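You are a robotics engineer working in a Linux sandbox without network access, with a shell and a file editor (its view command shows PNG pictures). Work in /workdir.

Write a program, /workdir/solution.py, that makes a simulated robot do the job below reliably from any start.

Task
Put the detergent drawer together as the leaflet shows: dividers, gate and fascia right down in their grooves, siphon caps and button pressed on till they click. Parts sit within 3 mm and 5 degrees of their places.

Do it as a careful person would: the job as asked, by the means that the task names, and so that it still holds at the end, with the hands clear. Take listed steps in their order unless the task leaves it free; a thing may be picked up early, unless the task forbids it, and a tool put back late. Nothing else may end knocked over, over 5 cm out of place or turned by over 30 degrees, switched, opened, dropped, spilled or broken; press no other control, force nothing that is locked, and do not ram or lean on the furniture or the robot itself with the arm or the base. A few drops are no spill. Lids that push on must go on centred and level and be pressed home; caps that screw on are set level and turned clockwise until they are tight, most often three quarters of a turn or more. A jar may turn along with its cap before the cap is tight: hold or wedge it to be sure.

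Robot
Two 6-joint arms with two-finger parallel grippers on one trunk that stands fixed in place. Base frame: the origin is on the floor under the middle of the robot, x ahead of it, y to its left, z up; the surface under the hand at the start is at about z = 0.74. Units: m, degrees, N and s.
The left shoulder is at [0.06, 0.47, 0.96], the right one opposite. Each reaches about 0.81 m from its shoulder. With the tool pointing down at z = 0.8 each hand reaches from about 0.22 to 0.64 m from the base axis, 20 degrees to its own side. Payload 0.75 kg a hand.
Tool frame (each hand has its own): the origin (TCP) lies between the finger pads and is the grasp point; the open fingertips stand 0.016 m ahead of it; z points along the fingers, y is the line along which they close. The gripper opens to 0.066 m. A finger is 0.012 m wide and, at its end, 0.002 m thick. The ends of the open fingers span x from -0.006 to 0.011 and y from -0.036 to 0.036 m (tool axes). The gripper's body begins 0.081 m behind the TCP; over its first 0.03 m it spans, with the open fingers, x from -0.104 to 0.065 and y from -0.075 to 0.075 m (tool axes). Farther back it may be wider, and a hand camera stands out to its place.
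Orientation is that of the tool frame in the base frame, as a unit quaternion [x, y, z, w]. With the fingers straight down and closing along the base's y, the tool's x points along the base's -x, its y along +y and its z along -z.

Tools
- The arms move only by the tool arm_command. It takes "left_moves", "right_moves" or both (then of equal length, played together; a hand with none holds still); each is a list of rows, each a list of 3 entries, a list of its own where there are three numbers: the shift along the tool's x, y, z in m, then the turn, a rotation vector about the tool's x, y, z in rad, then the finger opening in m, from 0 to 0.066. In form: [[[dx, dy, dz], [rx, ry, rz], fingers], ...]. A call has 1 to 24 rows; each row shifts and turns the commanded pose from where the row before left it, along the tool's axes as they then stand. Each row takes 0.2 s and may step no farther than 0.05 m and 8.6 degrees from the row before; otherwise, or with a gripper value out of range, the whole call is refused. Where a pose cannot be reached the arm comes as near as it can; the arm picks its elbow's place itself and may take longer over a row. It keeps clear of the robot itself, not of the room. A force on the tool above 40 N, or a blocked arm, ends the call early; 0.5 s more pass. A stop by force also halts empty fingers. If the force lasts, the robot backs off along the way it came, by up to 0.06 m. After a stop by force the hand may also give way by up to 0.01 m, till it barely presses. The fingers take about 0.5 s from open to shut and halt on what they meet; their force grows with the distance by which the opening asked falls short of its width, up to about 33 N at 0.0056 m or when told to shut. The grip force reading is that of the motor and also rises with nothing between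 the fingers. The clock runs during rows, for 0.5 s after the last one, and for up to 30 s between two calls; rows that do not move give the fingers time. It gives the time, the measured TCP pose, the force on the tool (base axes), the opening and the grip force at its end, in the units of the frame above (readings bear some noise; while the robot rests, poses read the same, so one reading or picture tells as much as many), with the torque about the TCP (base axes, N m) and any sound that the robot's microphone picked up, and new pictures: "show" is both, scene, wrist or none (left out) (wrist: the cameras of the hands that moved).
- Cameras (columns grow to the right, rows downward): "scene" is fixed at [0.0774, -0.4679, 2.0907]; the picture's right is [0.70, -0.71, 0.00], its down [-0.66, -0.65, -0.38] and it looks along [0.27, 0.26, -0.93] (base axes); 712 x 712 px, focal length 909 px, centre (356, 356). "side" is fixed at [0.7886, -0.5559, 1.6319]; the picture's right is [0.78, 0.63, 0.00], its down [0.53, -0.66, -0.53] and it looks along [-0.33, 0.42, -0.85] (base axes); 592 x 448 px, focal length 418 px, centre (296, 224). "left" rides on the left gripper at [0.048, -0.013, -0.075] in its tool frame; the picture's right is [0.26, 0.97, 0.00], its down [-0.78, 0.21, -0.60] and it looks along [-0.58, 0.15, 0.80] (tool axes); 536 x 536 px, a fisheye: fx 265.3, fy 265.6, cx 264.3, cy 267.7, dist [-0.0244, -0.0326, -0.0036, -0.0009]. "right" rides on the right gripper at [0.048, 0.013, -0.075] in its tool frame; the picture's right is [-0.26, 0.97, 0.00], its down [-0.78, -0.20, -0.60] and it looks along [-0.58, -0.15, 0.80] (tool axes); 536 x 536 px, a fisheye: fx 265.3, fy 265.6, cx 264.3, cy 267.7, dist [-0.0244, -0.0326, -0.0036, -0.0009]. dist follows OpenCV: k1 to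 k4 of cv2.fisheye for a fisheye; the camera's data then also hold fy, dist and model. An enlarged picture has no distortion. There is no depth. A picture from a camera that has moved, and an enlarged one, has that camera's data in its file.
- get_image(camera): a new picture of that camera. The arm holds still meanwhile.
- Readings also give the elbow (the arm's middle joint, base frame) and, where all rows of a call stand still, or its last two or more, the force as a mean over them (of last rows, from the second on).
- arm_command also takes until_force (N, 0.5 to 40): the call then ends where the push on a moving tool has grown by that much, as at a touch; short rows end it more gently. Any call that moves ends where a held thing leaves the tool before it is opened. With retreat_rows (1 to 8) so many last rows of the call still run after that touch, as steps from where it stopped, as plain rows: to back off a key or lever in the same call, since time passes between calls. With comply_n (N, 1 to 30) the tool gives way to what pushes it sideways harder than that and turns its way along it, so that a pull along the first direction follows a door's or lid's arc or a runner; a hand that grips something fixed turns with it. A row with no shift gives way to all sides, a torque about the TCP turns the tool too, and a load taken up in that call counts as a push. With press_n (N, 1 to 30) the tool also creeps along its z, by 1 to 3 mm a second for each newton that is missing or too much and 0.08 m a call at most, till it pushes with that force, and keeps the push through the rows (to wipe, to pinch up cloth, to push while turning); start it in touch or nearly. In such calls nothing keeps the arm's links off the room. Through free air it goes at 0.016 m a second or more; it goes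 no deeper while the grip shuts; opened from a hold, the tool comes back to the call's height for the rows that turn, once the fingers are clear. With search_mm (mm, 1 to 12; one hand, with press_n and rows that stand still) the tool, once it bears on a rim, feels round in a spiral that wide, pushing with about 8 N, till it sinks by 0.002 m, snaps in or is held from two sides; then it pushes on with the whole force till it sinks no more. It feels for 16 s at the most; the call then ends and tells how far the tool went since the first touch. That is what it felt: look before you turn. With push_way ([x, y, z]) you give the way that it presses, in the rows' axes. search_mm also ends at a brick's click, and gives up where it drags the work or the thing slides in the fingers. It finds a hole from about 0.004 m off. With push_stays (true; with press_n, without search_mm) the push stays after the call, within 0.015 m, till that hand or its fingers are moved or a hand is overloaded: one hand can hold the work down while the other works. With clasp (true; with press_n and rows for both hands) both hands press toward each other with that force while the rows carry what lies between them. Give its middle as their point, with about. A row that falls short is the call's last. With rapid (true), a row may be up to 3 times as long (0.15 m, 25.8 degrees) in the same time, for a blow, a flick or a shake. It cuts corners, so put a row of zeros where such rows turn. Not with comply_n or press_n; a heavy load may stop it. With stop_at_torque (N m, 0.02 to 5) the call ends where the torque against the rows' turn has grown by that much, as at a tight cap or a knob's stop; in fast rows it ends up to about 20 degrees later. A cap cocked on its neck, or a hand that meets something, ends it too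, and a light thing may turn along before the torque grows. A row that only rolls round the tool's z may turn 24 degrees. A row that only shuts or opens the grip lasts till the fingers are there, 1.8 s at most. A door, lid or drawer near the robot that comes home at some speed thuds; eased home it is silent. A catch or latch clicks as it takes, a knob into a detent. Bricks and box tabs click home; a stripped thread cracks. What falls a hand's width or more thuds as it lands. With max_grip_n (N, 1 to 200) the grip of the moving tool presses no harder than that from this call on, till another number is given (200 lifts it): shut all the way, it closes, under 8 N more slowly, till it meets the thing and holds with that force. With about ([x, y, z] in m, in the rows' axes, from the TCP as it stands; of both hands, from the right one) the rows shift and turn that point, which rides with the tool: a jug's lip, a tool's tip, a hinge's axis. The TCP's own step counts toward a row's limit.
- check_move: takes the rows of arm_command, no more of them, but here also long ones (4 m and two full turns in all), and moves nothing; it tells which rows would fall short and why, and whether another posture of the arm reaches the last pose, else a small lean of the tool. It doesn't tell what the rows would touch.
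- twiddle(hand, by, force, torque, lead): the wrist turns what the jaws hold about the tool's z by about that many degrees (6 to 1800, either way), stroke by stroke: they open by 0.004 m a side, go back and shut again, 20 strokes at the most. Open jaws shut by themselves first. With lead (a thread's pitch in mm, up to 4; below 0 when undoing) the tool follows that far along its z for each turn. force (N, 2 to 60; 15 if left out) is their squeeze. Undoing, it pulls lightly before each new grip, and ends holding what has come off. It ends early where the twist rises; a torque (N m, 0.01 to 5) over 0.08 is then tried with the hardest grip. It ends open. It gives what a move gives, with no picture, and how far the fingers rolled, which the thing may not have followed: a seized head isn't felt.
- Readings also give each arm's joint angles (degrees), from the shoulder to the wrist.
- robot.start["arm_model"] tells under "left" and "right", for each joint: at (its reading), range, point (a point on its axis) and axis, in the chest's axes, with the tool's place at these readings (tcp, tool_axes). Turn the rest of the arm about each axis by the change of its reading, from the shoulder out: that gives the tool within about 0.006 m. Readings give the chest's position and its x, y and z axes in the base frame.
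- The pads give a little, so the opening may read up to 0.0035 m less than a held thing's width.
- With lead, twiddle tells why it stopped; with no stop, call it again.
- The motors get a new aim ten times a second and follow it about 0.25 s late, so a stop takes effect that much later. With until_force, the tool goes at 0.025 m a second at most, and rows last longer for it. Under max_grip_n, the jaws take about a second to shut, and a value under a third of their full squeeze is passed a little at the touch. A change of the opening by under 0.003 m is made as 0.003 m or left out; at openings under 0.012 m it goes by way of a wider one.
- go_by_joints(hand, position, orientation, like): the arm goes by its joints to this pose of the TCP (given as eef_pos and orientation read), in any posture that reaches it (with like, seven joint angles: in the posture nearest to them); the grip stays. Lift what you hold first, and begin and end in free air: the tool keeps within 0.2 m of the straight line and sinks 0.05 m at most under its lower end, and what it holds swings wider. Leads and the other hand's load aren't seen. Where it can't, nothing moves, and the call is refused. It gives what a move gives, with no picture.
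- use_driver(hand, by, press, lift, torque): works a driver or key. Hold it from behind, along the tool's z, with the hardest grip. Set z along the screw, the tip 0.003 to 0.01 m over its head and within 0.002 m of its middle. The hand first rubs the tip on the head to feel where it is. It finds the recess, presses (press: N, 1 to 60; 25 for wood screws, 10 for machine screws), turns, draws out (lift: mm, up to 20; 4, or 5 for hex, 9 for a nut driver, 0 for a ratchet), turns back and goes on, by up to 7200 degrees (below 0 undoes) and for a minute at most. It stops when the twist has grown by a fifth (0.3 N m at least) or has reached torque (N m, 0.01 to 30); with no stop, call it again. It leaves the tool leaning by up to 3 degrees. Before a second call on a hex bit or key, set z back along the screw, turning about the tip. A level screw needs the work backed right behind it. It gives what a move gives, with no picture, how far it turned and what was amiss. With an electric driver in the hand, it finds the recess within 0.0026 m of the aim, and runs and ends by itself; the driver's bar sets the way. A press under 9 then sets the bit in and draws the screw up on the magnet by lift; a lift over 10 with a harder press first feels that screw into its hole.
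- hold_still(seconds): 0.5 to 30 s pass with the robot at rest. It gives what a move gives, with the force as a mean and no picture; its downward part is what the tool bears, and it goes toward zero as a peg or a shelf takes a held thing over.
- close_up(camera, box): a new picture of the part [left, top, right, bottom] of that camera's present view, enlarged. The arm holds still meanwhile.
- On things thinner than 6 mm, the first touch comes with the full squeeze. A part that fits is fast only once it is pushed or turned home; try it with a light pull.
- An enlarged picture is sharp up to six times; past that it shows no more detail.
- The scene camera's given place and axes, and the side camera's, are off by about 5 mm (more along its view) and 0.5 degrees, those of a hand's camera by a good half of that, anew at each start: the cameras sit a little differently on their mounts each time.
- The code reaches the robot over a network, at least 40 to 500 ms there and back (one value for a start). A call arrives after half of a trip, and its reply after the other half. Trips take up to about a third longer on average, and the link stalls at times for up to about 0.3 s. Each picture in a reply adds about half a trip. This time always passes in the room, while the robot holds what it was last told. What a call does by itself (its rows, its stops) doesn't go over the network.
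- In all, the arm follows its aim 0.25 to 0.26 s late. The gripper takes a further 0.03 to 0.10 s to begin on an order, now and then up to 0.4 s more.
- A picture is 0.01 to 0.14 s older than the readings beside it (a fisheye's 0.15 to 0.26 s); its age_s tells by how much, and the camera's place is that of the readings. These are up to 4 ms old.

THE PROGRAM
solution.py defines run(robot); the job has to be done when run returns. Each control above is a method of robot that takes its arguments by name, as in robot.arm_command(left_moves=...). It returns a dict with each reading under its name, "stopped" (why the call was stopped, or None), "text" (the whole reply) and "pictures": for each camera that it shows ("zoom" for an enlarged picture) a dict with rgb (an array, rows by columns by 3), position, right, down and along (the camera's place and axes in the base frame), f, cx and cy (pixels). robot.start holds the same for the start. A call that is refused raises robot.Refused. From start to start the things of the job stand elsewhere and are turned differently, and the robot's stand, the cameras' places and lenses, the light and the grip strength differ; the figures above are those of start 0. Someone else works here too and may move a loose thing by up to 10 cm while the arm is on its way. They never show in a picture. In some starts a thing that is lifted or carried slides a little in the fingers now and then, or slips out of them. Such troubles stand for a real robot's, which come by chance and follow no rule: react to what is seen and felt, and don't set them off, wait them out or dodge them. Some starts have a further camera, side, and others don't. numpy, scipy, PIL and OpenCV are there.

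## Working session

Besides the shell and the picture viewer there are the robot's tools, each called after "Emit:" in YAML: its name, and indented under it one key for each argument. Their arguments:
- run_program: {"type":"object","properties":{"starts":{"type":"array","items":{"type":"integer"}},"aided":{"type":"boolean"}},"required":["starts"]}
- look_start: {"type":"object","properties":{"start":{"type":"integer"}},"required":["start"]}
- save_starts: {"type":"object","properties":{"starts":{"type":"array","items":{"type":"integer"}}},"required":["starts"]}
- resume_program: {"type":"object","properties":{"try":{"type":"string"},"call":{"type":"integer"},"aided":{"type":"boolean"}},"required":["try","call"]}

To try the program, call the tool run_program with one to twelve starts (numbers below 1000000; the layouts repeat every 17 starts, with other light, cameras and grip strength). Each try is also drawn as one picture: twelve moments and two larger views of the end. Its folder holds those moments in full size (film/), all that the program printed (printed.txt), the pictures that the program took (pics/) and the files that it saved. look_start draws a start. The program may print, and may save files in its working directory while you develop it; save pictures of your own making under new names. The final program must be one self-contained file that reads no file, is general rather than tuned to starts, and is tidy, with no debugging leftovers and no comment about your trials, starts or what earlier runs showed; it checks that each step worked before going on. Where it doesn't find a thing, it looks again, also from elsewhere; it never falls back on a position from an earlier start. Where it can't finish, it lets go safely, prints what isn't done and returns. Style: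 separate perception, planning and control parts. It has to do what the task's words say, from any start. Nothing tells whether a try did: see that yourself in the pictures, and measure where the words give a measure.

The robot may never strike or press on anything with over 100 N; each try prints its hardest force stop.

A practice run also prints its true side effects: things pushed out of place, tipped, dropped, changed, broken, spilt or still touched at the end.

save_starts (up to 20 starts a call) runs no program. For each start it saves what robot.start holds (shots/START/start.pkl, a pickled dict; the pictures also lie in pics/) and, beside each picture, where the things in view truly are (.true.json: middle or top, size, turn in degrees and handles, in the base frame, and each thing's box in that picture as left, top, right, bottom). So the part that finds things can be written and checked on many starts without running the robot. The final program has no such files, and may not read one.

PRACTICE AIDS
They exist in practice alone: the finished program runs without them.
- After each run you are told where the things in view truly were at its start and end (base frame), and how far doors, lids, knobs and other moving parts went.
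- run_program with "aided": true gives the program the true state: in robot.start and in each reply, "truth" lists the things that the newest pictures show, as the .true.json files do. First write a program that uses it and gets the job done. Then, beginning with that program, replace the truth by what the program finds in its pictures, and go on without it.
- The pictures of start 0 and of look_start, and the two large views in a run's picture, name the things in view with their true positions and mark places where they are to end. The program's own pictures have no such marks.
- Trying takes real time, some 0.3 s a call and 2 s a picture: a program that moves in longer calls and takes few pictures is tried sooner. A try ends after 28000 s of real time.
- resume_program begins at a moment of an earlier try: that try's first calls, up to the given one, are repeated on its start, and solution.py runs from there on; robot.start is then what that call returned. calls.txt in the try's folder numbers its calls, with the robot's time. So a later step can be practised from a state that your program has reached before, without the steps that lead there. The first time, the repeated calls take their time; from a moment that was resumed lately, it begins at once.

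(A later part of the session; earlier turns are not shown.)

```bash
cd /workdir && cat src/47_world.py src/50_planning.py
```

```text
# ======================================================================================
# Perception: keeping track of everything
# ======================================================================================

FIRM_GRIP = (1.0, 0.5, 0.8, 1.2, 2, 1.2)


class Trouble(Exception):
    """A step did not go as planned."""


def cube(middle, half):
    return middle + np.array(box(*[(-half, half)] * 3))


class World:
    """The things on the table, as the fixed cameras and the hands' cameras show them."""

    REGION = np.array(box((0.2, 0.72), (-0.62, 0.48), (TABLE + BOARD,)))

    def __init__(self, robot):
        self.camera = FixedCamera(robot, "scene")
        self.things, self.fixtures, self.edge = [], [], None

    def named(self, name):
        return [thing for thing in self.things if thing.name == name]

    @property
    def drawer(self):
        return self.named("drawer")[0]

    @property
    def boards(self):
        return [thing for thing in self.things if thing.kind.tone == "wood"]

    def obstacles(self):
        return [thing for thing in self.things if not thing.held] + self.fixtures

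    def survey(self, parts, zoom=3):
        """Finds the furniture and these loose parts from above, with the arms out of the way."""
        view = self.camera.view(self.REGION, zoom)
        chart = Chart(view)
        found = self._find_drawer(view, chart)
        find_all(FURNITURE[1:3], view, chart, found)
        if self.edge is None:
            for thing in found:
                thing.loosen(15, 0.02, 0.02, 3)
            fit([view], found, [view.frame] + [thing.frame for thing in found], reach=0.003)
            chart = Chart(view)
            chart.strike_out(found[0])
            self.edge = chart.edge
        cloth = chart.cloth()
        if cloth:
            chart.strike_out(cloth)
        found += [thing for thing in self.things if thing.held]
        self._find_loose(view, chart, found, list(FURNITURE[3:]) + parts)
        if not self.fixtures:
            self.fixtures = [self._side_wall()] + [cloth] * bool(cloth)
        note("survey", [(t.name, round(t.score, 2)) for t in found])  #DEV

    def _find_drawer(self, view, chart):
        """The drawer, and what is in it."""
        if not self.named("drawer"):
            found = []
            find_all(["drawer"], view, chart, found)
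            if not found:
                raise Trouble("the drawer is not to be seen")
            return found
        drawer, parts = self.drawer, self.with_parts(self.drawer)[1:]
        white = chart.maps["white"]
        chart.maps["white"] = np.maximum(white, chart.maps["blue"] * any(part.name == "cover" for part in parts))
        guesses = [shifted(T, Z * (TABLE - T[2, 3])) for T in chart.guesses(drawer.kind, [], 3)]
        guesses += [T @ pose(rotation=rot(Z, 180)) for T in guesses]
        chart.maps["white"] = white
        drawer.score = best_fit([view], drawer, [drawer.pose()] + guesses, [], 0.012, parts)
        if drawer.score < 0.25:
            raise Trouble("the drawer is not to be seen")
        chart.strike_out(drawer, tones=("white", "grey"))
        for part in parts:
            chart.strike_out(part, 3)
        return [drawer] + parts

    def _find_loose(self, view, chart, known, names):
        """Makes the known things, and those of these names that the view shows beside them, all there is."""
        missing = [name for name in KINDS for _ in range(names.count(name) - [t.name for t in known].count(name))]
        find_all(missing, view, chart, known)
        self.things = known
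        for thing in known:
            if thing.frame.parent is None:
                thing.square_up()
        self._tell_ends(view, known)

    @staticmethod
    def _tell_ends(view, things):
        for thing in things:
            if thing.name == "cap" and thing.lies() and not thing.ends_known and thing.score > 0.4:
                tell_ends(view, thing)

    def _side_wall(self):
        """The table ends at a wall on the right: the hands stay near the things on that side."""
        y = min(thing.corners()[:, 1].min() for thing in self.things) / MM - 140
        return Body(solids("other", box((-100, 1000), (y - 200, y), (0, 2000))), Frame(np.eye(4)))

    def look(self, arm, points, detail=None, sought=None, checked=None, doubted=False):
        """Fits the tool and the things in view to the hand's pictures of some points, and of a detail.

        A thing that is sought may have been moved, and if doubted may lie another way round;
        one that is checked may stand off its seat.
        """
        views = [arm.camera.view(region, arm.width) for region in (points, detail) if region is not None]
        view = views[0]
        tool, doubt = arm.frame, arm.calibration.uncertainty()
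        tool.expected, tool.information = tool.T.copy(), np.linalg.inv(doubt)
        seen = [thing for thing in self.things if thing.name != "leaflet"
                and view.contains(view.project(apply(thing.pose(), thing.kind.skin)), -20).sum() > 4]
        standing = [thing for thing in seen if not thing.held]
        movable = [thing for thing in seen if not thing.seated or thing is checked]
        for thing in self.things:
            thing.score = 0.0
        if not standing:
            return
        distance = min(norm(thing.middle() - view.frame.world()[:3, 3]) for thing in standing)
        shift, turn = np.sqrt(np.diag(doubt).reshape(2, 3).max(1))
        reach = 3 * np.hypot(shift, turn * distance)
        if reach > 0.006:
            search(view, standing, [tool], seen, reach, np.degrees(2.5 * turn))
        if sought in standing:
            sought.loosen(15, 0.05, 0.1, 8) if sought.name in FURNITURE else sought.loosen(15, 3, 1, 8)
            search(view, [t for t in self.with_parts(sought) if t in seen], [sought.frame], seen, 0.02, 12)
            if doubted and sought.name not in FURNITURE:
                sought.square_up()
                best_fit([view], sought, [sought.pose()] + rivals(sought, self.boards), seen, 0.003)
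        if sought and arm.holds in seen:
            self._find_in_hand(views[-1], arm.holds, seen)
        for thing in movable:
            self._loosen(thing, tool, thing is sought or thing is checked)
        outcome = fit(views, seen, [tool] + [thing.frame for thing in movable], (), 0.003, 0.0008)
        for thing in seen:
            thing.score = outcome.score(thing)
        if max(thing.score for thing in standing) > 0.3:
            arm.calibration.learn(tool.T, outcome.covariance[:6, :6])
        show(views, outcome, arm, seen)  #DEV
        self._tell_ends(view, seen)

    def with_parts(self, thing):
        return [other for other in self.things if thing.frame in other.frame.chain()]

    @staticmethod
    def _find_in_hand(view, thing, others):
        """A held thing may have slid or turned between the pads."""
        T, pads = thing.frame.T, thing.frame.parent.T @ pose(PADS)
        thing.loosen_about(pads, FIRM_GRIP)
        outcome = fit([view], [thing], [thing.frame], others, 0.002, 0.001)
        best = (outcome.merit(thing) + 2 + 0.05 * outcome.amount(thing), T)
        thing.frame.T = T
        thing.loosen_about(pads, (3, 0.5, 2, 1.5, 6, 1.5))
        for angle, across, along in itertools.product((0, -4, 4, -9, 9), (0, -4, 4), (0, 4)):
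            thing.frame.T = turned(shifted(T, np.array([across, 0, along]) * MM), rot(Y, angle), PADS)
            merit = fit([view], [thing], [thing.frame], others, 0.002, 0.001).merit(thing)
            best = max(best, (merit, thing.frame.T), key=lambda rival: rival[0])
        thing.frame.T = best[1]
        note("  in hand", difference(T @ inverse(T) @ pose(PADS), best[1] @ inverse(T) @ pose(PADS)) / MM_DEG)  #DEV

    @staticmethod
    def _loosen(thing, tool, unsure):
        if thing.held:
            thing.loosen_about(tool.T @ pose(PADS), FIRM_GRIP)
        elif thing.kind.tone == "wood":
            thing.loosen(0.5, 0.05, 0.1, 0.2)
        elif thing.name == "drawer":
            thing.loosen(5 if unsure else 2, 0.05, 0.1, 3 if unsure else 1)
        elif thing.seated:
            thing.loosen(*((2, 1, 4, 2) if thing.name == "cover" else (0.35, 1, 5, 0.7)))
        else:
            thing.loosen(5 if unsure else 1.5, 2, 0.7, 4 if unsure else 2)
# ======================================================================================
# Planning
# ======================================================================================

class Relief:
    """How high things stand over each spot of the table."""

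    LOW, SHAPE = np.array([-0.1, -0.9]), (1100, 1700)

    def __init__(self, bodies):
        self.height = np.full(self.SHAPE, TABLE, np.float32)
        for body in bodies:
            for solid in body.solids:
                self._add(solid, body.frame.world())
        self._grown = {}

    def _add(self, solid, T):
        corners = (apply(T, solid.corners)[:, :2] - self.LOW) / MM
        low = np.clip(np.floor(corners.min(0)), 0, self.SHAPE).astype(int)
        high = np.clip(np.ceil(corners.max(0)) + 1, 0, self.SHAPE).astype(int)
        spots = np.moveaxis(np.mgrid[low[0]:high[0], low[1]:high[1]], 0, -1) * MM + self.LOW
        normals = solid.normals @ T[:3, :3].T
        room = solid.offsets + normals @ T[:3, 3] - spots @ normals[:, :2].T
        slope = np.where(np.abs(normals[:, 2]) < 1e-6, 1e-6, normals[:, 2])
        top, bottom = (room / slope)[..., slope > 0].min(-1), (room / slope)[..., slope < 0].max(-1)
        patch = self.height[low[0]:high[0], low[1]:high[1]]
        patch[:] = np.where(top >= bottom, np.maximum(patch, top), patch)

    def under(self, points, margin):
        """The greatest height within so many millimetres of each point."""
        if margin not in self._grown:
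            disc = cv2.getStructuringElement(cv2.MORPH_ELLIPSE, (2 * margin + 1,) * 2)
            self._grown[margin] = cv2.dilate(self.height, disc)
        cells = np.clip(np.rint((points[..., :2] - self.LOW) / MM).astype(int), 0, np.array(self.SHAPE) - 1)
        return self._grown[margin][cells[..., 0], cells[..., 1]]

    def overlap(self, poses, points, margin):
        """For each pose, how far these points of it must rise to be clear."""
        placed = points @ np.swapaxes(poses[:, :3, :3], 1, 2) + poses[:, None, :3, 3]
        return (self.under(placed, margin) - placed[..., 2]).max(1)

    def rise(self, tools, openings, margin):
        """For each tool pose, how far the gripper must rise to be clear, by a margin in millimetres."""
        gaps = np.broadcast_to(openings, len(tools))[:, None, None] / 2 * FINGER_SIDES[:, None] * Y
        return np.maximum(self.overlap(tools, FINGER_POINTS + gaps, margin),
                          self.overlap(tools, HAND_POINTS, 6 + margin) + (2 + margin) * MM)


MARGINS = (1, 2, 4)
LEAST_SLACK = 8.0
ROOM_TO_LEAVE = 0.010


def lean(tools):
    return np.degrees(np.arccos(np.clip(-tools[..., 2, 2], -1, 1)))


def trunk_clearance(arm, readings):
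    """How far the hand stays from the bar in front of the trunk and from its arm's own foot."""
    x, y, z = np.moveaxis(readings[:, :3, :3] @ HAND_CORNERS.T + readings[:, :3, 3:], 1, 0)
    radius = np.hypot(x - arm.kinematics.shoulder[0], y - arm.kinematics.shoulder[1])
    return np.minimum(np.maximum(x - 0.18, z - 0.845), np.maximum(radius - 0.11, z - 0.95)).min(1)


def reach_quality(arm, tools):
    """From 0 for poses that the arm takes with ease, down to -inf for those out of its reach."""
    readings = tools.reshape(-1, 4, 4) @ inverse(nudged(np.eye(4), arm.calibration.error(arm.q)))
    quality = np.full(len(readings), -np.inf)
    slack = arm.kinematics.slack(arm.kinematics.solve(readings))
    rows = np.flatnonzero(slack > LEAST_SLACK)
    readings = readings[rows]
    clearance = trunk_clearance(arm, readings)
    readings[:, 2, 3] += 0.05
    slack = np.minimum(slack[rows], arm.kinematics.slack(arm.kinematics.solve(readings)))
    strain = 3 * (1 - ramp(slack, LEAST_SLACK, 22)) ** 2 + 3 * (1 - ramp(clearance, 0, 0.03)) ** 2
    quality[rows] = np.where((slack > LEAST_SLACK) & (clearance > 0), -strain, -np.inf)
    return quality.reshape(tools.shape[:-2]) - (lean(tools) / 50) ** 2


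def level_enough(tools):
    return (lean(tools) < 62) & (np.abs(tools[..., 2, 1]) < 0.35)


def taking_quality(tools, grips, around, with_it):
    """How freely the gripper gets to these grips; around is the relief without the thing."""
    quality = np.full(len(tools), -np.inf)
    rows = np.flatnonzero(level_enough(tools))
    for margin in MARGINS:
        if len(rows):
            wide = grips.widths[rows] + grips.rooms[rows]
            rise = np.maximum(with_it.rise(tools[rows], wide, margin), around.rise(tools[rows], grips.widths[rows], margin))
            rows = rows[rise < 0.0007]
            quality[rows] = -2.0 / margin
    return quality - grips.penalties - 4 * np.abs(tools[:, 2, 1])


def leaving_quality(tools, widths, around, limit):
    """How freely the gripper can let go at these poses or at most limit above them, and how far above."""
    quality, height = np.full(len(tools), -np.inf), np.zeros(len(tools))
    rows = np.flatnonzero(level_enough(tools))
    for margin in MARGINS:
        if len(rows):
            rise = np.max([around.rise(tools[rows], widths[rows] + room, margin) for room in (0, ROOM_TO_LEAVE)], 0)
            rows, rise = rows[rise < limit], np.maximum(rise[rise < limit], 0)
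            value = -2.0 / margin - 1.5 * rise / limit
            better = value > quality[rows]
            quality[rows[better]], height[rows[better]] = value[better], rise[better]
    return quality, height


def sight_quality(arm, name, grips):
    """How well the hand's camera sees the foot of a thing held so."""
    kind = KINDS[name]
    foot = kind.corners[kind.corners[:, 2] < kind.corners[:, 2].min() + 0.007]
    points = (foot - grips.poses[:, None, :3, 3]) @ grips.poses[:, :3, :3]
    eye, axis = arm.camera.nominal[:3, 3], arm.camera.nominal[:3, 2]
    rays = unit(points - eye)
    ahead = np.cross(rays, FINGERTIP + 0.005 * X - eye)[..., 1] < 0
    angle = np.where(ahead, np.degrees(np.arccos(rays @ axis)), 90).min(1)
    return np.where(grips.seats, -4 * ramp(angle, 35, 60), -np.inf)


class Choice:
    """The grips with which an arm can take a thing, or the one with which it holds it."""

    def __init__(self, arm, thing, grips, quality):
        self.arm, self.thing, self.grips, self.quality = arm, thing, grips, quality

    def tools(self, goal):
        """The tool's poses for each of the thing's turns at the goal (rows) and each grip."""
        return (goal @ self.thing.kind.twins)[:, None] @ self.grips.poses

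    def leaving(self, goal, relief, limit):
        tools = self.tools(goal)
        widths = np.tile(self.grips.widths, len(tools))
        return [a.reshape(tools.shape[:2]) for a in leaving_quality(tools.reshape(-1, 4, 4), widths, relief, limit)]


def choices_for(arms, things, bodies):
    """All ways to come by one of these things; one that is in a hand already leaves no other."""
    for arm in arms:
        if arm.holds in things:
            grip = gather([(inverse(arm.holds.frame.T), arm.width + 0.001, 0.0, 0.0, arm.holds.may_seat)])
            return [Choice(arm, arm.holds, grip, np.zeros(1))]
    found, with_it = [], Relief(bodies)
    for thing in things:
        grips = GRIPS[thing.name]
        tools = thing.pose() @ grips.poses
        free = taking_quality(tools, grips, Relief([body for body in bodies if body is not thing]), with_it)
        for arm in arms:
            quality = (free + reach_quality(arm, tools)).reshape(thing.kind.turns, -1)
            usable = np.flatnonzero(quality.max(0) > -np.inf)
            rows = quality.argmax(0)[usable] * quality.shape[1] + usable
            if len(rows) and not arm.holds:
                found.append(Choice(arm, thing, grips[rows], quality.ravel()[rows]))
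    return found


class Plan:
    """Which arm takes a thing with which grip, and where the thing is to go."""

    def __init__(self, quality, choice, index, goal):
        self.quality, self.arm, self.thing, self.goal = quality, choice.arm, choice.thing, goal
        self.grip, self.width, self.room, _, self.seats = choice.grips[index].columns


def plan_move(choices, goal, relief, limit, by_sight=True):
    """The best way to bring one of the things to a pose, or to let it go at most limit above; or None."""
    best = None
    for choice in choices:
        quality = choice.quality + choice.leaving(goal, relief, limit)[0] + reach_quality(choice.arm, choice.tools(goal))
        if by_sight:
            quality += sight_quality(choice.arm, choice.thing.name, choice.grips)
        twin, index = np.unravel_index(quality.argmax(), quality.shape)
        if quality.max() > (best.quality if best else -np.inf):
            best = Plan(quality.max(), choice, index, goal @ choice.thing.kind.twins[twin])
    return best


def pressing_tools(arm, tops, yaws):
    """Poses that put the shut fingertips on these points, leaning away from the shoulder, and their quality."""
    outward = unit((tops - arm.kinematics.shoulder) * (1, 1, 0))
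    tilts = np.radians([0, 6, 12, 18, 25, 35])
    leans = Rotation.from_rotvec((np.cross(outward, Z)[:, None] * tilts[:, None]).reshape(-1, 3)).as_matrix()
    turns = (leans[:, None] @ np.array([rot(Z, yaw) @ DOWN for yaw in yaws])).reshape(len(tops), -1, 3, 3)
    tools = np.tile(np.eye(4), turns.shape[:2] + (1, 1))
    tools[..., :3, :3], tools[..., :3, 3] = turns, tops[:, None] - turns @ FINGERTIP
    return tools, reach_quality(arm, tools) - (lean(tools) / 12) ** 2


def plan_press(arms, top, relief, across=None):
    """The arm and the tool's pose that best press on a point; on an edge the fingertips lie across it."""
    best = (-np.inf, None, None)
    for arm in arms:
        tools, quality = (a[0] for a in pressing_tools(arm, top[None] + 0.003 * Z, ALL_ROUND))
        quality -= 300 * np.maximum(relief.rise(tools, 0, 3), 0) + np.abs(tools[:, 2, 1])
        quality -= 0.1 * np.abs(arm.kinematics.solve(tools) - arm.q).sum(1)
        if across is not None:
            quality += 2 * np.abs(tools[:, :3, 0] @ across)
        if quality.max() > best[0]:
            best = quality.max(), arm, tools[quality.argmax()]
    return best[1:]


def plan_way(arm, goal, relief):
    """Joint postures that take the tool, and what it holds, up, across and down to a pose."""
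    def postures(a, b):
        count = int(np.abs((b - a) / np.radians([6, 5, 6, 7, 7, 7.5])).max()) + 1
        return [a + (b - a) * (k + 1) / count for k in range(count)]

    def upright(a, b):
        count = int(abs(b[2, 3] - a[2, 3]) / 0.02) + 1
        return [arm.calibration.joints_for(between(a, b, (k + 1) / count)) for k in range(count)]

    start = arm.tool()
    lowest = min(start[2, 3], goal[2, 3])
    for height in np.arange(lowest, max(TABLE + 0.3, lowest + 0.01), 0.02):
        first, last = (shifted(T, Z * max(height - T[2, 3], 0)) for T in (start, goal))
        across = postures(arm.calibration.joints_for(first), arm.calibration.joints_for(last))
        tools = np.array([first] + [arm.calibration.true_pose(q) for q in across])
        tools = np.array([between(a, b, share) for a, b in zip(tools, tools[1:]) for share in (0, 0.5)] + [last])
        rise = relief.rise(tools, arm.opening, 14)
        if arm.holds:
            rise = np.maximum(rise, relief.overlap(tools @ arm.holds.frame.T, arm.holds.kind.skin, 14))
        if rise.max() < -0.025:
            break
    return (upright(start, first) if height > start[2, 3] else []) + across + (
        upright(last, goal) if height > goal[2, 3] else [])
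```

```bash
cd /workdir && cat src/55_stations.py src/60_arm.py
```

```text
MODEL_PLACE = flat_pose(0.4, 0, TABLE, 0)
POOR = -7.5


def flat_poses(xs, ys, yaws):
    """A grid of poses on the table."""
    poses = np.tile(np.array([flat_pose(0, 0, TABLE, yaw) for yaw in yaws]), (len(xs), len(ys), 1, 1, 1))
    poses[..., 0, 3], poses[..., 1, 3] = xs[:, None, None], ys[:, None]
    return poses


def footprint(corners):
    """Points, a centimetre apart, over the rectangle that these corners cover."""
    low, high = corners.min(0), corners.max(0)
    xs, ys = (np.linspace(a, b, int((b - a) / 0.01) + 2) for a, b in zip(low[:2], high[:2]))
    return np.array(box(xs, ys, (0,)))


def placed(poses, points):
    return np.swapaxes(poses[..., :3, :3] @ points.T + poses[..., :3, 3:], -1, -2)


def as_far_as(steps, step):
    """The relief of the drawer, at a model place, with all that the leaflet puts in before this step."""
    parts = [Thing(s.name, MODEL_PLACE @ s.seat) for s in steps[:steps.index(step)]]
    return Relief([Thing("drawer", MODEL_PLACE)] + parts)


def step_quality(step, choices, relief, arms, stations):
    """How well a step can be done with the drawer at each of these stations."""
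    best = np.full(len(stations), -np.inf)
    for choice in choices:
        quality = choice.quality + choice.leaving(MODEL_PLACE @ step.seat, relief, step.release)[0]
        quality = (quality + sight_quality(choice.arm, step.name, choice.grips)).ravel()
        rows = np.argsort(-quality)[:80]
        rows = rows[quality[rows] > -np.inf]
        if len(rows):
            tools = stations[:, None] @ choice.tools(step.seat).reshape(-1, 4, 4)[rows]
            best = np.maximum(best, (quality[rows] + reach_quality(choice.arm, tools)).max(1))
    if step.clicks:
        tops = placed(stations, apply(step.seat, KINDS[step.name].top[None]))[:, 0]
        best += np.max([pressing_tools(arm, tops, (0, 180))[1].max(1) for arm in arms], 0)
    return best


class Stations:
    """Places to which the drawer can be slid, on a grid through the place where it stands."""

    CELL, TURN = 0.015, 10

    def __init__(self, world):
        drawer = world.drawer
        (x, y), yaw = drawer.pose()[:2, 3], heading(drawer.pose()[:3, 0])
        steps = [np.arange(min(round((low - at) / self.CELL), -1), max(round((high - at) / self.CELL), 1) + 1)
                 for at, low, high in ((x, 0.29, 0.56), (y, -0.22, 0.16))]
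        steps.append(np.arange(-180, 180, self.TURN) // self.TURN)
        self.here = tuple(-axis[0] for axis in steps)
        self.axes = x + steps[0] * self.CELL, y + steps[1] * self.CELL, yaw + steps[2] * self.TURN
        self.poses = flat_poses(*self.axes)
        self.world = world
        self.relief = Relief([body for body in world.obstacles() if body not in world.with_parts(drawer)])
        outline = footprint(drawer.kind.corners)
        self.outline = outline[(np.abs(outline) > np.abs(outline).max(0) - 0.002)[:, :2].any(1)]
        self.crowding = self._crowding(self.poses, self.outline)

    def _crowding(self, poses, outline):
        """From 0 with room all round, over 1 close to something, to 100 in its way or off the table."""
        points = placed(poses, outline)
        low, near, wide = (self.relief.under(points, margin).max(-1) - TABLE for margin in (2, 9, 25))
        inside = (points[..., 0] - self.world.edge[0] - self.world.edge[1] * points[..., 1]).min(-1)
        return 100.0 * ((low > 0.002) | (inside < 0.005)) + (near > 0.002) + 2 * (wide > 0.03) + (inside < 0.03)

    def qualities(self, step, choices, relief, arms):
        """How well a step can be done at every third station."""
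        chosen = (self.crowding < 100) & (np.indices(self.crowding.shape).sum(0) % 3 == sum(self.here) % 3)
        chosen[self.here] = True
        quality = np.full(chosen.shape, -np.inf)
        quality[chosen] = step_quality(step, choices, relief, arms, self.poses[chosen])
        if step.name == "fascia":
            crowding = self._crowding(self.poses[chosen], footprint(apply(step.seat, KINDS[step.name].corners)))
            quality[chosen] -= np.where(crowding < 100, crowding, np.inf)
        return quality

    def _tolls(self, choices):
        """For the best grips on the drawer: what it costs to be at each station with it."""
        ranked = sorted(((quality, choice, k) for choice in choices for k, quality in enumerate(choice.quality)),
                        key=lambda grip: -grip[0])[:60]
        near = ndimage.binary_dilation(self.crowding < 100) | (np.abs(
            np.moveaxis(np.indices(self.crowding.shape), 0, -1) - self.here).max(-1) < 3)
        tolls = np.full((len(ranked),) + near.shape, np.inf, np.float32)
        for toll, (_, choice, k) in zip(tolls, ranked):
            toll[near] = 1 + 2 * self.crowding[near] - reach_quality(choice.arm, self.poses[near] @ choice.grips.poses[k])
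        return ranked, tolls / 100

    def plan_slide(self, choices, qualities):
        """A grip on the drawer, and its way to where the first of the steps can be done and all suit best; or None."""
        if not choices:
            return None
        overall = 0.3 * self.crowding
        for rank, quality in enumerate(q for q in qualities if q.max() > -np.inf):
            overall = overall + (0.85 ** (rank - 1) if rank else 2) * np.clip(quality.max() - quality, 0.7, 5 if rank else 10)
        possible = qualities[0] > -np.inf
        ranked, tolls = self._tolls(choices)
        costs = np.full(tolls.shape, np.inf, np.float32)
        costs[(slice(None),) + self.here] = [-0.5 * quality for quality, _, _ in ranked]
        for _ in range(40):
            neighbours = ndimage.minimum_filter(costs, footprint=ndimage.generate_binary_structure(3, 1)[None], mode="nearest")
            costs = np.minimum(costs, neighbours + tolls)
        cells = np.moveaxis(np.indices(possible.shape), 0, -1)
        ideal = cells.reshape(-1, 3)[np.argmin(np.where(possible, overall, np.inf))]
        total = costs + np.where(possible, overall, 1000 + self.crowding + np.abs(cells - ideal).sum(-1))
        grip, *cell = np.unravel_index(total.argmin(), total.shape)
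        way = [tuple(cell)]
        while way[-1] != self.here:
            around = [tuple(np.clip(np.add(way[-1], move), 0, np.array(possible.shape) - 1)) for move in box(*[(-1, 0, 1)] * 3)]
            way.append(min(around, key=lambda cell: costs[grip][cell]))
        if len(way) == 1:
            return None
        marks = np.array([[axis[k] for axis, k in zip(self.axes, cell)] for cell in way[::-1]])
        marks[1:-1] = (marks[:-2] + 2 * marks[1:-1] + marks[2:]) / 4
        plan = Plan(-total.min(), ranked[grip][1], ranked[grip][2], self.poses[tuple(cell)])
        plan.way = [flat_pose(x, y, TABLE, yaw) for x, y, yaw in marks]
        return plan


def plan_setting_down(arms, step, choices, step_relief, world):
    """A way to put a part down so that it can be taken to its seat from there; or None."""
    kind, grips = KINDS[step.name], GRIPS[step.name]
    thing = max(choices, key=lambda choice: choice.quality.max()).thing
    choices = [choice for choice in choices if choice.thing is thing]
    others = [body for body in world.obstacles() if body is not thing]
    relief = Relief(others)
    onward = leaving_quality(MODEL_PLACE @ step.seat @ grips.poses, grips.widths, step_relief, step.release)[0]
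    onward = np.tile(onward.reshape(kind.turns, -1).max(0), kind.turns)
    spots = flat_poses(np.arange(0.27, 0.6, 0.025), np.arange(-0.5, 0.5, 0.025), np.arange(0, 360, 22.5)).reshape(-1, 4, 4)
    offers = []
    for rest in kind.steady:
        T = kind.resting(rest, 0, 0, 0)
        points = placed(spots, footprint(apply(T, kind.corners)))
        floor = ground(world.boards, spots[:, :3, 3])
        flat = (relief.under(points, 10).max(1) < floor + 0.002) & (relief.under(points, 1).min(1) > floor - 0.002)
        flat &= points[..., 0].min(1) > world.edge[0] + 0.04
        goals = spots[flat] @ T
        goals[:, 2, 3] += floor[flat] - TABLE
        quality = -sum(ramp(relief.under(points[flat], margin).max(1) - floor[flat], 0.003, 0.04) for margin in (20, 35))
        quality -= 2 * ramp(np.abs(goals[:, 1, 3]), 0.3, 0.5)
        rows = np.argsort(-quality + 0.3 * np.random.default_rng(0).random(len(quality)))[:1200]
        goals, quality = goals[rows], quality[rows]
        again = taking_quality(MODEL_PLACE @ T @ grips.poses, grips, Relief([]), Relief([Thing(step.name, MODEL_PLACE @ T)]))
        again += onward + sight_quality(arms[0], step.name, grips)
        rows = np.argsort(-again)[:60]
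        quality += np.max([(again[rows] + reach_quality(arm, goals[:, None] @ grips.poses[rows])).max(1) for arm in arms], 0)
        there = np.full(len(goals), -np.inf)
        for choice in choices:
            first = (choice.quality + choice.leaving(MODEL_PLACE @ T, Relief([]), 0.002)[0]).ravel()
            rows = np.argsort(-first)[:60]
            tools = goals[:, None] @ choice.tools(np.eye(4)).reshape(-1, 4, 4)[rows]
            there = np.maximum(there, (first[rows] + reach_quality(choice.arm, tools)).max(1))
        offers += [offer for offer in zip(quality + there, goals) if offer[0] > -np.inf]
    for _, goal in sorted(offers, key=lambda offer: -offer[0])[:40]:
        plan = plan_move(choices, goal, relief, 0.002, by_sight=False)
        if plan:
            there = Thing(step.name, plan.goal)
            if any(np.isfinite(choice.leaving(MODEL_PLACE @ step.seat, step_relief, step.release)[0][:, choice.grips.seats]).any()
                   for choice in choices_for(arms, [there], others + [there])):
                return plan
    return None


def plan_next(world, arms, steps, step, done_before):
    """What to do next for a step: "seat" its part, "slide" the drawer or "set down" the part; and the plan."""
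    def want(step):
        loose = [thing for thing in world.named(step.name) if not thing.seated]
        return step, choices_for(arms, loose, world.obstacles()), as_far_as(steps, step), arms

    _, choices, step_relief, _ = wanted = want(step)
    plan = plan_move(choices, world.drawer.pose() @ step.seat, Relief(world.obstacles()), step.release)
    stations = Stations(world)
    quality = stations.qualities(*wanted)
    if not plan:
        quality[stations.here] = -np.inf
    note("next", step.name, plan and round(plan.quality, 1), quality[stations.here].round(1), "best", quality.max().round(1))  #DEV
    if quality.max() < POOR and choices and "set down" not in done_before:
        detour = plan_setting_down(arms, step, choices, step_relief, world)
        if detour and detour.quality > quality.max() + 1.5:
            return "set down", detour
    if quality[stations.here] < quality.max() - 2.5 and not (plan and "slide" in done_before):
        qualities = [quality] + [stations.qualities(*want(later)) for later in steps[steps.index(step) + 1:]]
        slide = stations.plan_slide(choices_for(arms, [world.drawer], world.obstacles()), qualities)
        if slide:
            return "slide", slide
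    if plan:
        return "seat", plan
    detour = plan_setting_down(arms, step, choices, step_relief, world) if choices else None
    if not detour:
        raise Trouble("there is no way to get the %s to its place" % step.name)
    return "set down", detour


class Entry:
    """A held part's way into its guide; poses and shifts of the part are in the drawer's frame."""

    def __init__(self, step, plan, drawer):
        self.step, self.arm, self.thing, self.drawer = step, plan.arm, plan.thing, drawer
        self.goal = inverse(drawer.pose()) @ plan.goal
        self.mouth, self.feet = step.at_mouth(self.goal), step.feet(self.goal)

    def hedge(self, plays):
        """Moves the aim along the camera's line of sight, where pictures tell least, by so many times the play."""
        eye = (inverse(self.drawer.pose()) @ self.arm.camera.frame.world())[:3, 3]
        mouth = self.step.at_mouth(self.goal)
        self.mouth = shifted(mouth, np.r_[unit(eye[:2] - mouth[:2, 3]) * self.step.play * plays, 0])

    def way(self):
        return self.drawer.pose()[:3, :3] @ self.step.way

    def tool_for(self, T):
        return self.drawer.pose() @ T @ inverse(self.thing.frame.T)

    def tool_before(self, distance):
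        return self.tool_for(shifted(self.mouth, -distance * self.step.way))

    def feet_from(self, T):
        return apply(inverse(self.drawer.pose()) @ self.thing.pose(), self.feet) - apply(T, self.feet)

    def off_line(self):
        """How far the feet, going on as they are, would miss their marks, in shares of the play."""
        misses, way = self.feet_from(self.mouth), self.step.way
        return np.abs((misses - misses[:, 2:] / way[2] * way)[:, :2] / self.step.play).max()

    def depth(self):
        return self.step.entry - self.feet_from(self.goal)[:, 2].max()

    def in_guide(self):
        return np.abs(self.feet_from(self.goal)[:, :2]).max() < (0.007 if self.step.clicks else 0.0035)

    def region(self):
        guide = apply(self.drawer.pose() @ self.goal, self.thing.kind.corners)
        return np.vstack([self.thing.corners(), guide, cube(guide.mean(0), 0.04)])

    def detail(self):
        """What to enlarge besides, for a small part."""
        if self.step.clicks:
            return np.vstack([self.thing.corners(), cube(apply(self.drawer.pose() @ self.mouth, np.zeros(3)), 0.006)])
# ======================================================================================
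# Control: one arm
# ======================================================================================

class Arm:
    """Moves one tool to true poses, through its calibration and against its joints' friction."""

    def __init__(self, robot, side):
        self.robot, self.side = robot, side
        start, model = robot.start, robot.start["arm_model"][side]
        self.kinematics = Kinematics(model, np.array(start["chest position"]))
        reading = pose(start[side + "_eef_pos"], Rotation.from_matrix(np.transpose(model["tool_axes"])).as_matrix())
        self.q = self.kinematics.solve(reading)
        self.calibration = Calibration(self.kinematics, self.q)
        self.frame = Frame(reading)
        self.camera = HandCamera(robot, side, self.frame, reading)
        self.command, self.anchored, self.reply = reading, False, start
        self.opening = self.width = min(start[side + "_width"], WIDEST)
        self.holds, self.held_width, self.sounds, self.trim = None, 0.0, "", np.zeros(6)
        inward = rot(Z, -92 if side == "left" else 92)
        self.rest = pose(self.kinematics.shoulder + inward @ (0.25, 0, 0.11), inward @ DOWN)

    def tool(self):
        return self.frame.T

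    def force(self):
        return np.array(self.reply.get(self.side + "_mean force", self.reply[self.side + "_wrist_force"]))

    def take_reading(self, reading):
        self.q = self.kinematics.solve(reading)
        self.calibration.move_to(self.q)
        self.frame.T = self.calibration.true_pose(self.q)

    def reading_for(self, T):
        return self.kinematics.forward(self.calibration.joints_for(T))

    def _read(self, reply):
        self.reply, self.width = reply, reply[self.side + "_width"]
        self.sounds += " ".join(line for line in reply["text"].splitlines() if line.startswith("heard"))
        if "heard" in reply["text"]: note("SOUND", [l for l in reply["text"].splitlines() if "heard" in l])  #DEV
        R = Rotation.from_quat(reply[self.side + "_orientation"]).as_matrix()
        self.take_reading(pose(reply[self.side + "_eef_pos"], R))

    def _call(self, rows, **options):
        """Plays rows, and raises Trouble unless they ran to their end."""
        self._read(self.robot.arm_command(**{self.side + "_moves": rows}, **options))
        if self.reply["stopped"] or "out of reach" in self.reply["text"]:
            note("STOPPED", self.side, self.reply["stopped"], self.force(), [l for l in self.reply["text"].splitlines() if "reach" in l])  #DEV
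            self.command, self.anchored = self.kinematics.forward(self.q), False
            raise Trouble("the %s arm was stopped: %s" % (self.side, self.reply["stopped"] or "out of reach"))

    def has(self, width):
        """Whether the shut fingers hold something about that wide."""
        return max(0.0007, width - 0.0045) < self.width < width + 0.003

    def send(self, commands, **options):
        """Takes the commanded pose through these poses, one a row as far as their steps allow."""
        rows, ends = [], [self.command]
        for goal in commands:
            start = ends[-1]
            distance, angle = gap(start, goal)
            count = int(max(distance / 0.048, angle / 8.3)) + 1
            for k in range(count):
                end = between(start, goal, (k + 1) / count)
                step = np.round(difference(ends[-1], end), 4)
                rows.append([step[:3].tolist(), step[3:].tolist(), self.opening])
                ends.append(nudged(ends[-1], step))
        for first in range(0, len(rows), 24):
            self.command = ends[min(first + 24, len(rows))]
            self._call(rows[first:first + 24], **options)

    def grip(self, opening):
        self.opening = float(np.clip(opening, 0, WIDEST))
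        self.send([self.command] * 2)

    def softness(self, q):
        """For each joint: how far it sags from its command, and how far friction makes it trail."""
        T, points, _ = self.kinematics.links(q)
        lever = norm((0.6 * points[3] + 0.4 * T[:3, 3] - points[0])[:2])
        return (np.radians([0, 2.5 * lever - 0.2, 0.5, 0, 0.05, 0]),
                np.radians([0.12, 1.3 * lever + 0.08, 0.4, 0.15, 0.15, 0.05]))

    def anchor(self):
        """Gives the arm its present pose as an absolute command, from which rows can be counted."""
        T = self.kinematics.forward(self.q - self.softness(self.q)[0])
        self._read(self.robot.go_by_joints(hand=self.side, position=T[:3, 3].tolist(),
                                           orientation=Rotation.from_matrix(T[:3, :3]).as_quat().tolist(),
                                           like=self.reply[self.side + "_joint angles"]))
        self.command, self.anchored = T, True

    def follow(self, path, ease=True):
        """Goes through joint postures, one a row, and then eases the strain on the joints."""
        path = np.array(path)
        if self.kinematics.slack(path).min() < min(1.5, self.kinematics.slack(self.q) - 1):
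            raise Trouble("the %s arm cannot go that way" % self.side)
        ways = np.clip(np.diff(np.vstack([self.q, path]), axis=0) * len(path) / np.radians(0.06), -1, 1)
        strained = [(self.q, 0.7 * ways[0]), *zip(path, ways)]
        if ease:
            strained += [strained[-1]] * 2 + [(path[-1], 0)]
        commands = []
        for q, way in strained:
            sag, drag = self.softness(q)
            commands.append(self.kinematics.forward(q - sag + way * drag))
        self.send(commands)

    def line(self, goal, speed=0.06, ease=True):
        """Takes the tool along a straight line, at about this speed."""
        start = self.tool()
        distance, angle = gap(start, goal)
        count = int(max(distance, np.radians(angle) * 0.25) / (0.2 * speed)) + 1
        path = [self.calibration.joints_for(between(start, goal, (k + 1) / count)) for k in range(count)]
        self.follow(path, ease)

    def aim(self, goal, way, point, gain, back=0.012):
        """Backs off, comes onto the goal along a way, and trims the next try by the miss of a point of the tool."""
        target = turned(shifted(goal, self.trim[:3]), exp_rot(self.trim[3:]), apply(goal, point) + self.trim[:3])
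        distances = np.r_[back, np.linspace(back, 0, int(back / 0.003) + 1)]
        self.follow([self.calibration.joints_for(shifted(target, -d * way)) for d in distances], ease=False)
        miss = np.r_[apply(goal, point) - apply(self.tool(), point), log_rot(goal[:3, :3] @ self.tool()[:3, :3].T)]
        note("  aim", miss / MM_DEG, self.force())  #DEV
        self.trim = np.clip(self.trim + gain * miss, -6 * MM_DEG * (1, 1, 1, 0.3, 0.3, 0.3), 6 * MM_DEG * (1, 1, 1, 0.3, 0.3, 0.3))

    def advance(self, shift, speed=0.01, **options):
        """Goes on by a shift, leaving the strain in the joints as it is."""
        shift = self.reading_for(shifted(self.tool(), shift))[:3, 3] - self.reading_for(self.tool())[:3, 3]
        count = int(norm(shift) / (0.2 * speed)) + 1
        self.send([shifted(self.command, shift * (k + 1) / count) for k in range(count)], **options)

    def press(self, force, seconds):
        """Pushes straight down with this force."""
        way = self.reading_for(shifted(self.tool(), -0.01 * Z))[:3, 3] - self.reading_for(self.tool())[:3, 3]
        self.anchored = False
        self.send([self.command] * int(seconds / 0.2), press_n=force,
                  push_way=unit(way @ self.command[:3, :3]).tolist())
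```

```bash
cd /workdir && cat exp/cross.py; echo ------; cat exp/capend.py; echo ------; cat tools/dev.py; echo -----; cat tools/rs.sh tools/mk.sh tools/sub.py; ls runs | tail -30; du -sh runs; df -h . | tail -1
```

```text
import sys,time;sys.path.insert(0,'tools')
from dev import *
globals().update(load_src('47'))
def rebuild(d,f):
    tool=Frame(d['tool']);cam=Frame(inverse(d['tool'])@d['camera'],tool)
    v=View(pic(f),cam);v.blockers=[Body(finger_shapes(d['width']),tool)]
    th=[]
    for name,T,h,s in d['things']:
        t=Thing(name,T);t.held,t.seated=h,s;th.append(t)
    D=[t for t in th if t.name=='drawer']
    for t in th:
        if t.held: t.attach(tool,inverse(tool.T)@t.pose())
        elif t.seated and D: t.attach(D[0].frame,inverse(D[0].pose())@t.pose())
    return tool,v,th,D and D[0]
if __name__=='__main__':
  for run in sys.argv[1:]:
    for n,d,f in looks(run):
        if n%3: continue
        tool,v,th,D=rebuild(d,f)
        if not D or D.held: continue
        T=D.frame.T;out=[];t0=time.time()
        for dx in (0,-3,3,-6,6,-9,9,-12,12):
            D.frame.T=T@pose((dx*MM,0,0));D.loosen(2,.05,.1,.5)
            o=fit([v],[t for t in th if D.frame in t.frame.chain()],[D.frame],th,0.002,0.002)
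            out.append((o.merit(D),difference(T,D.frame.T)[0]/MM,o.score(D),o.score(D,lambda e:np.abs(e.along[:,0])<.5),o._tally(D,lambda e:np.abs(e.along[:,0])<.5)[0]))
        out=np.array(out);b=out[:,0].argmax();riv=out[np.abs(out[:,1]-out[b,1])>1.5]
        if out[0,4]>10: print(run[-7:],n,'here',out[0].round(2),'best',out[b].round(2) if abs(out[b,1]-out[0,1])>1 else '', 'rival',riv[riv[:,0].argmax()][[0,1,3]].round(2) if len(riv) else '',round(time.time()-t0,1))
------
import sys;sys.path.insert(0,'tools')
from dev import *
globals().update(load_src('47'))
tiles=[]
for run in sys.argv[1:]:
  for n,d,f in looks(run):
    v=View(pic(f),Frame(d['camera']));eye=d['camera'][:3,3]
    for name,T,h,s in d['things']:
        if name!='cap' or s or h or abs(T[2,2])>0.5: continue
        for z,sg in((0,-1),(0.04,1)):
            c=apply(T,(0,0,z));fac=unit(eye-c)@T[:3,2]*sg;u=v.project(c)
            if fac>0.2 and v.contains(u,20):
                circ=np.array(lathe([(1,0)],sides=16))
                g=[v.sample(v.project(apply(T,circ*r+z*Z))[None])[0,:,1] for r in(0.002,0.0058)]
                r=0.016*v.f/norm(eye-c)
                im=cv2.warpAffine(v.rgb[:,:,::-1],np.array([[75/r,0,75-u[0]*75/r],[0,75/r,75-u[1]*75/r]]),(150,150),flags=cv2.INTER_CUBIC)
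                im=np.clip(im*1.5,0,255).astype(np.uint8)
                cv2.putText(im,'%d z%d f%.2f'%(n,z*1000,fac),(2,14),0,.5,(255,255,255),1);cv2.putText(im,'%.2f r%d'%(np.median(g[0])/np.median(g[1]),r/2),(2,144),0,.5,(255,255,255),1);tiles.append(im)
while len(tiles)%10: tiles.append(tiles[0]*0)
cv2.imwrite('view/a.png',np.vstack([np.hstack(tiles[i:i+10]) for i in range(0,len(tiles),10)]))
------
import glob, json, os, sys, pickle
import numpy as np, cv2
np.set_printoptions(precision=3,suppress=True,linewidth=170)
def load_src(upto='99'):
    g={'__name__':'sol'}
    for f in sorted(glob.glob('/workdir/src/*.py')):
        if os.path.basename(f)[:2]<=upto: exec(compile(open(f).read(),f,'exec'),g)
    g.pop('__name__');return g
def pic(path):
    d=json.load(open(path[:-4]+'.json'));d['rgb']=cv2.imread(path)[:,:,::-1].copy();d['path']=path
    return d
def campose(p):
    T=np.eye(4);R=np.c_[p['right'],p['down'],p['along']];u,_,v=np.linalg.svd(R);T[:3,:3]=u@v;T[:3,3]=p['position'];return T
def draw(view,groups,scale=1,crop=None):
    im=cv2.resize(view.rgb[:,:,::-1],None,fx=scale,fy=scale,interpolation=cv2.INTER_CUBIC)
    for g in groups:
        if g.view is not view: continue
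        T=g.body.frame.world();px=view.project(g.points@T[:3,:3].T+T[:3,3]);s=g.support(1.2*g.pitch)
        for p,q in zip(px,s):
            c=(0,200,0) if q>0.4 else (0,0,255)
            cv2.circle(im,tuple(int(v) for v in ((p+0.5)*scale-0.5)*16),int(16*max(1,scale*0.6)),c,-1,cv2.LINE_AA,4)
    return im
def readlog(run):
    out=[];f=open(run+'/log.pkl','rb')
    while True:
        try: out.append(pickle.load(f))
        except EOFError: return out
sys.path.insert(0,'/workdir/tools')
from mont import mont
def looks(run,detail=False):
    """yield (n, record, picture) for each stored look"""
    L=readlog(run);files=sorted(glob.glob(run+'/pics/*_zoom.png'),key=lambda f:int(os.path.basename(f).split('_')[0]))
    off=len(open(run+'/calls.txt').readlines())-(len(L)-1);zooms=[i+off for i,e in enumerate(L) if e[0]=='close_up'];files=files[-len(zooms):]
    for f in sorted(glob.glob(run+'/look*.pkl')):
        d=pickle.load(open(f,'rb'));two=os.path.exists(f[:-4]+'d.jpg')
        if d['call'] in zooms and len(files)==len(zooms) and (two or not detail): yield int(f[-7:-4]),d,files[zooms.index(d['call'])-(two and not detail)]
-----
#!/bin/bash
# rs.sh RUN CALL : build a solution that resumes from a checkpoint
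cat > /workdir/exp/r.py <<F
def run(robot):
    robot=Log(robot);J,ex=restore(robot,'/workdir/runs/$1/state$(printf %03d $2).pkl')
    ${3:-pass}
    J.carry_on()
F
/workdir/tools/mk.sh exp/r.py
#!/bin/bash
# dev build: src + experiment
cd /workdir; for f in src/*.py $1; do cat $f; echo; echo; done > solution.py; python3 -c "import ast;ast.parse(open('solution.py').read())"
def sub(p,a,b,n=1):
    p='/workdir/src/'+p if '/' not in p else p
    s=open(p).read();assert s.count(a)>=1,(p,a);assert n==0 or s.count(a)==1,('many',p,a);open(p,'w').write(s.replace(a,b))
013_start21
013_start22
013_start23
013_start24
013_start25
013_start26
013_start27
013_start31
014_start0
014_start8
015_start8
016_start8
017_start8
018_start8
019_start3
019_start8
020_start8
021_start8
022_start8
023_start8
024_start8
025_start8
026_start8
027_start8
028_start8
029_start8
030_start17
030_start18
030_start19
030_start8
1.7G	runs
/dev/vda        252G  3.7G   78G   5% /
```

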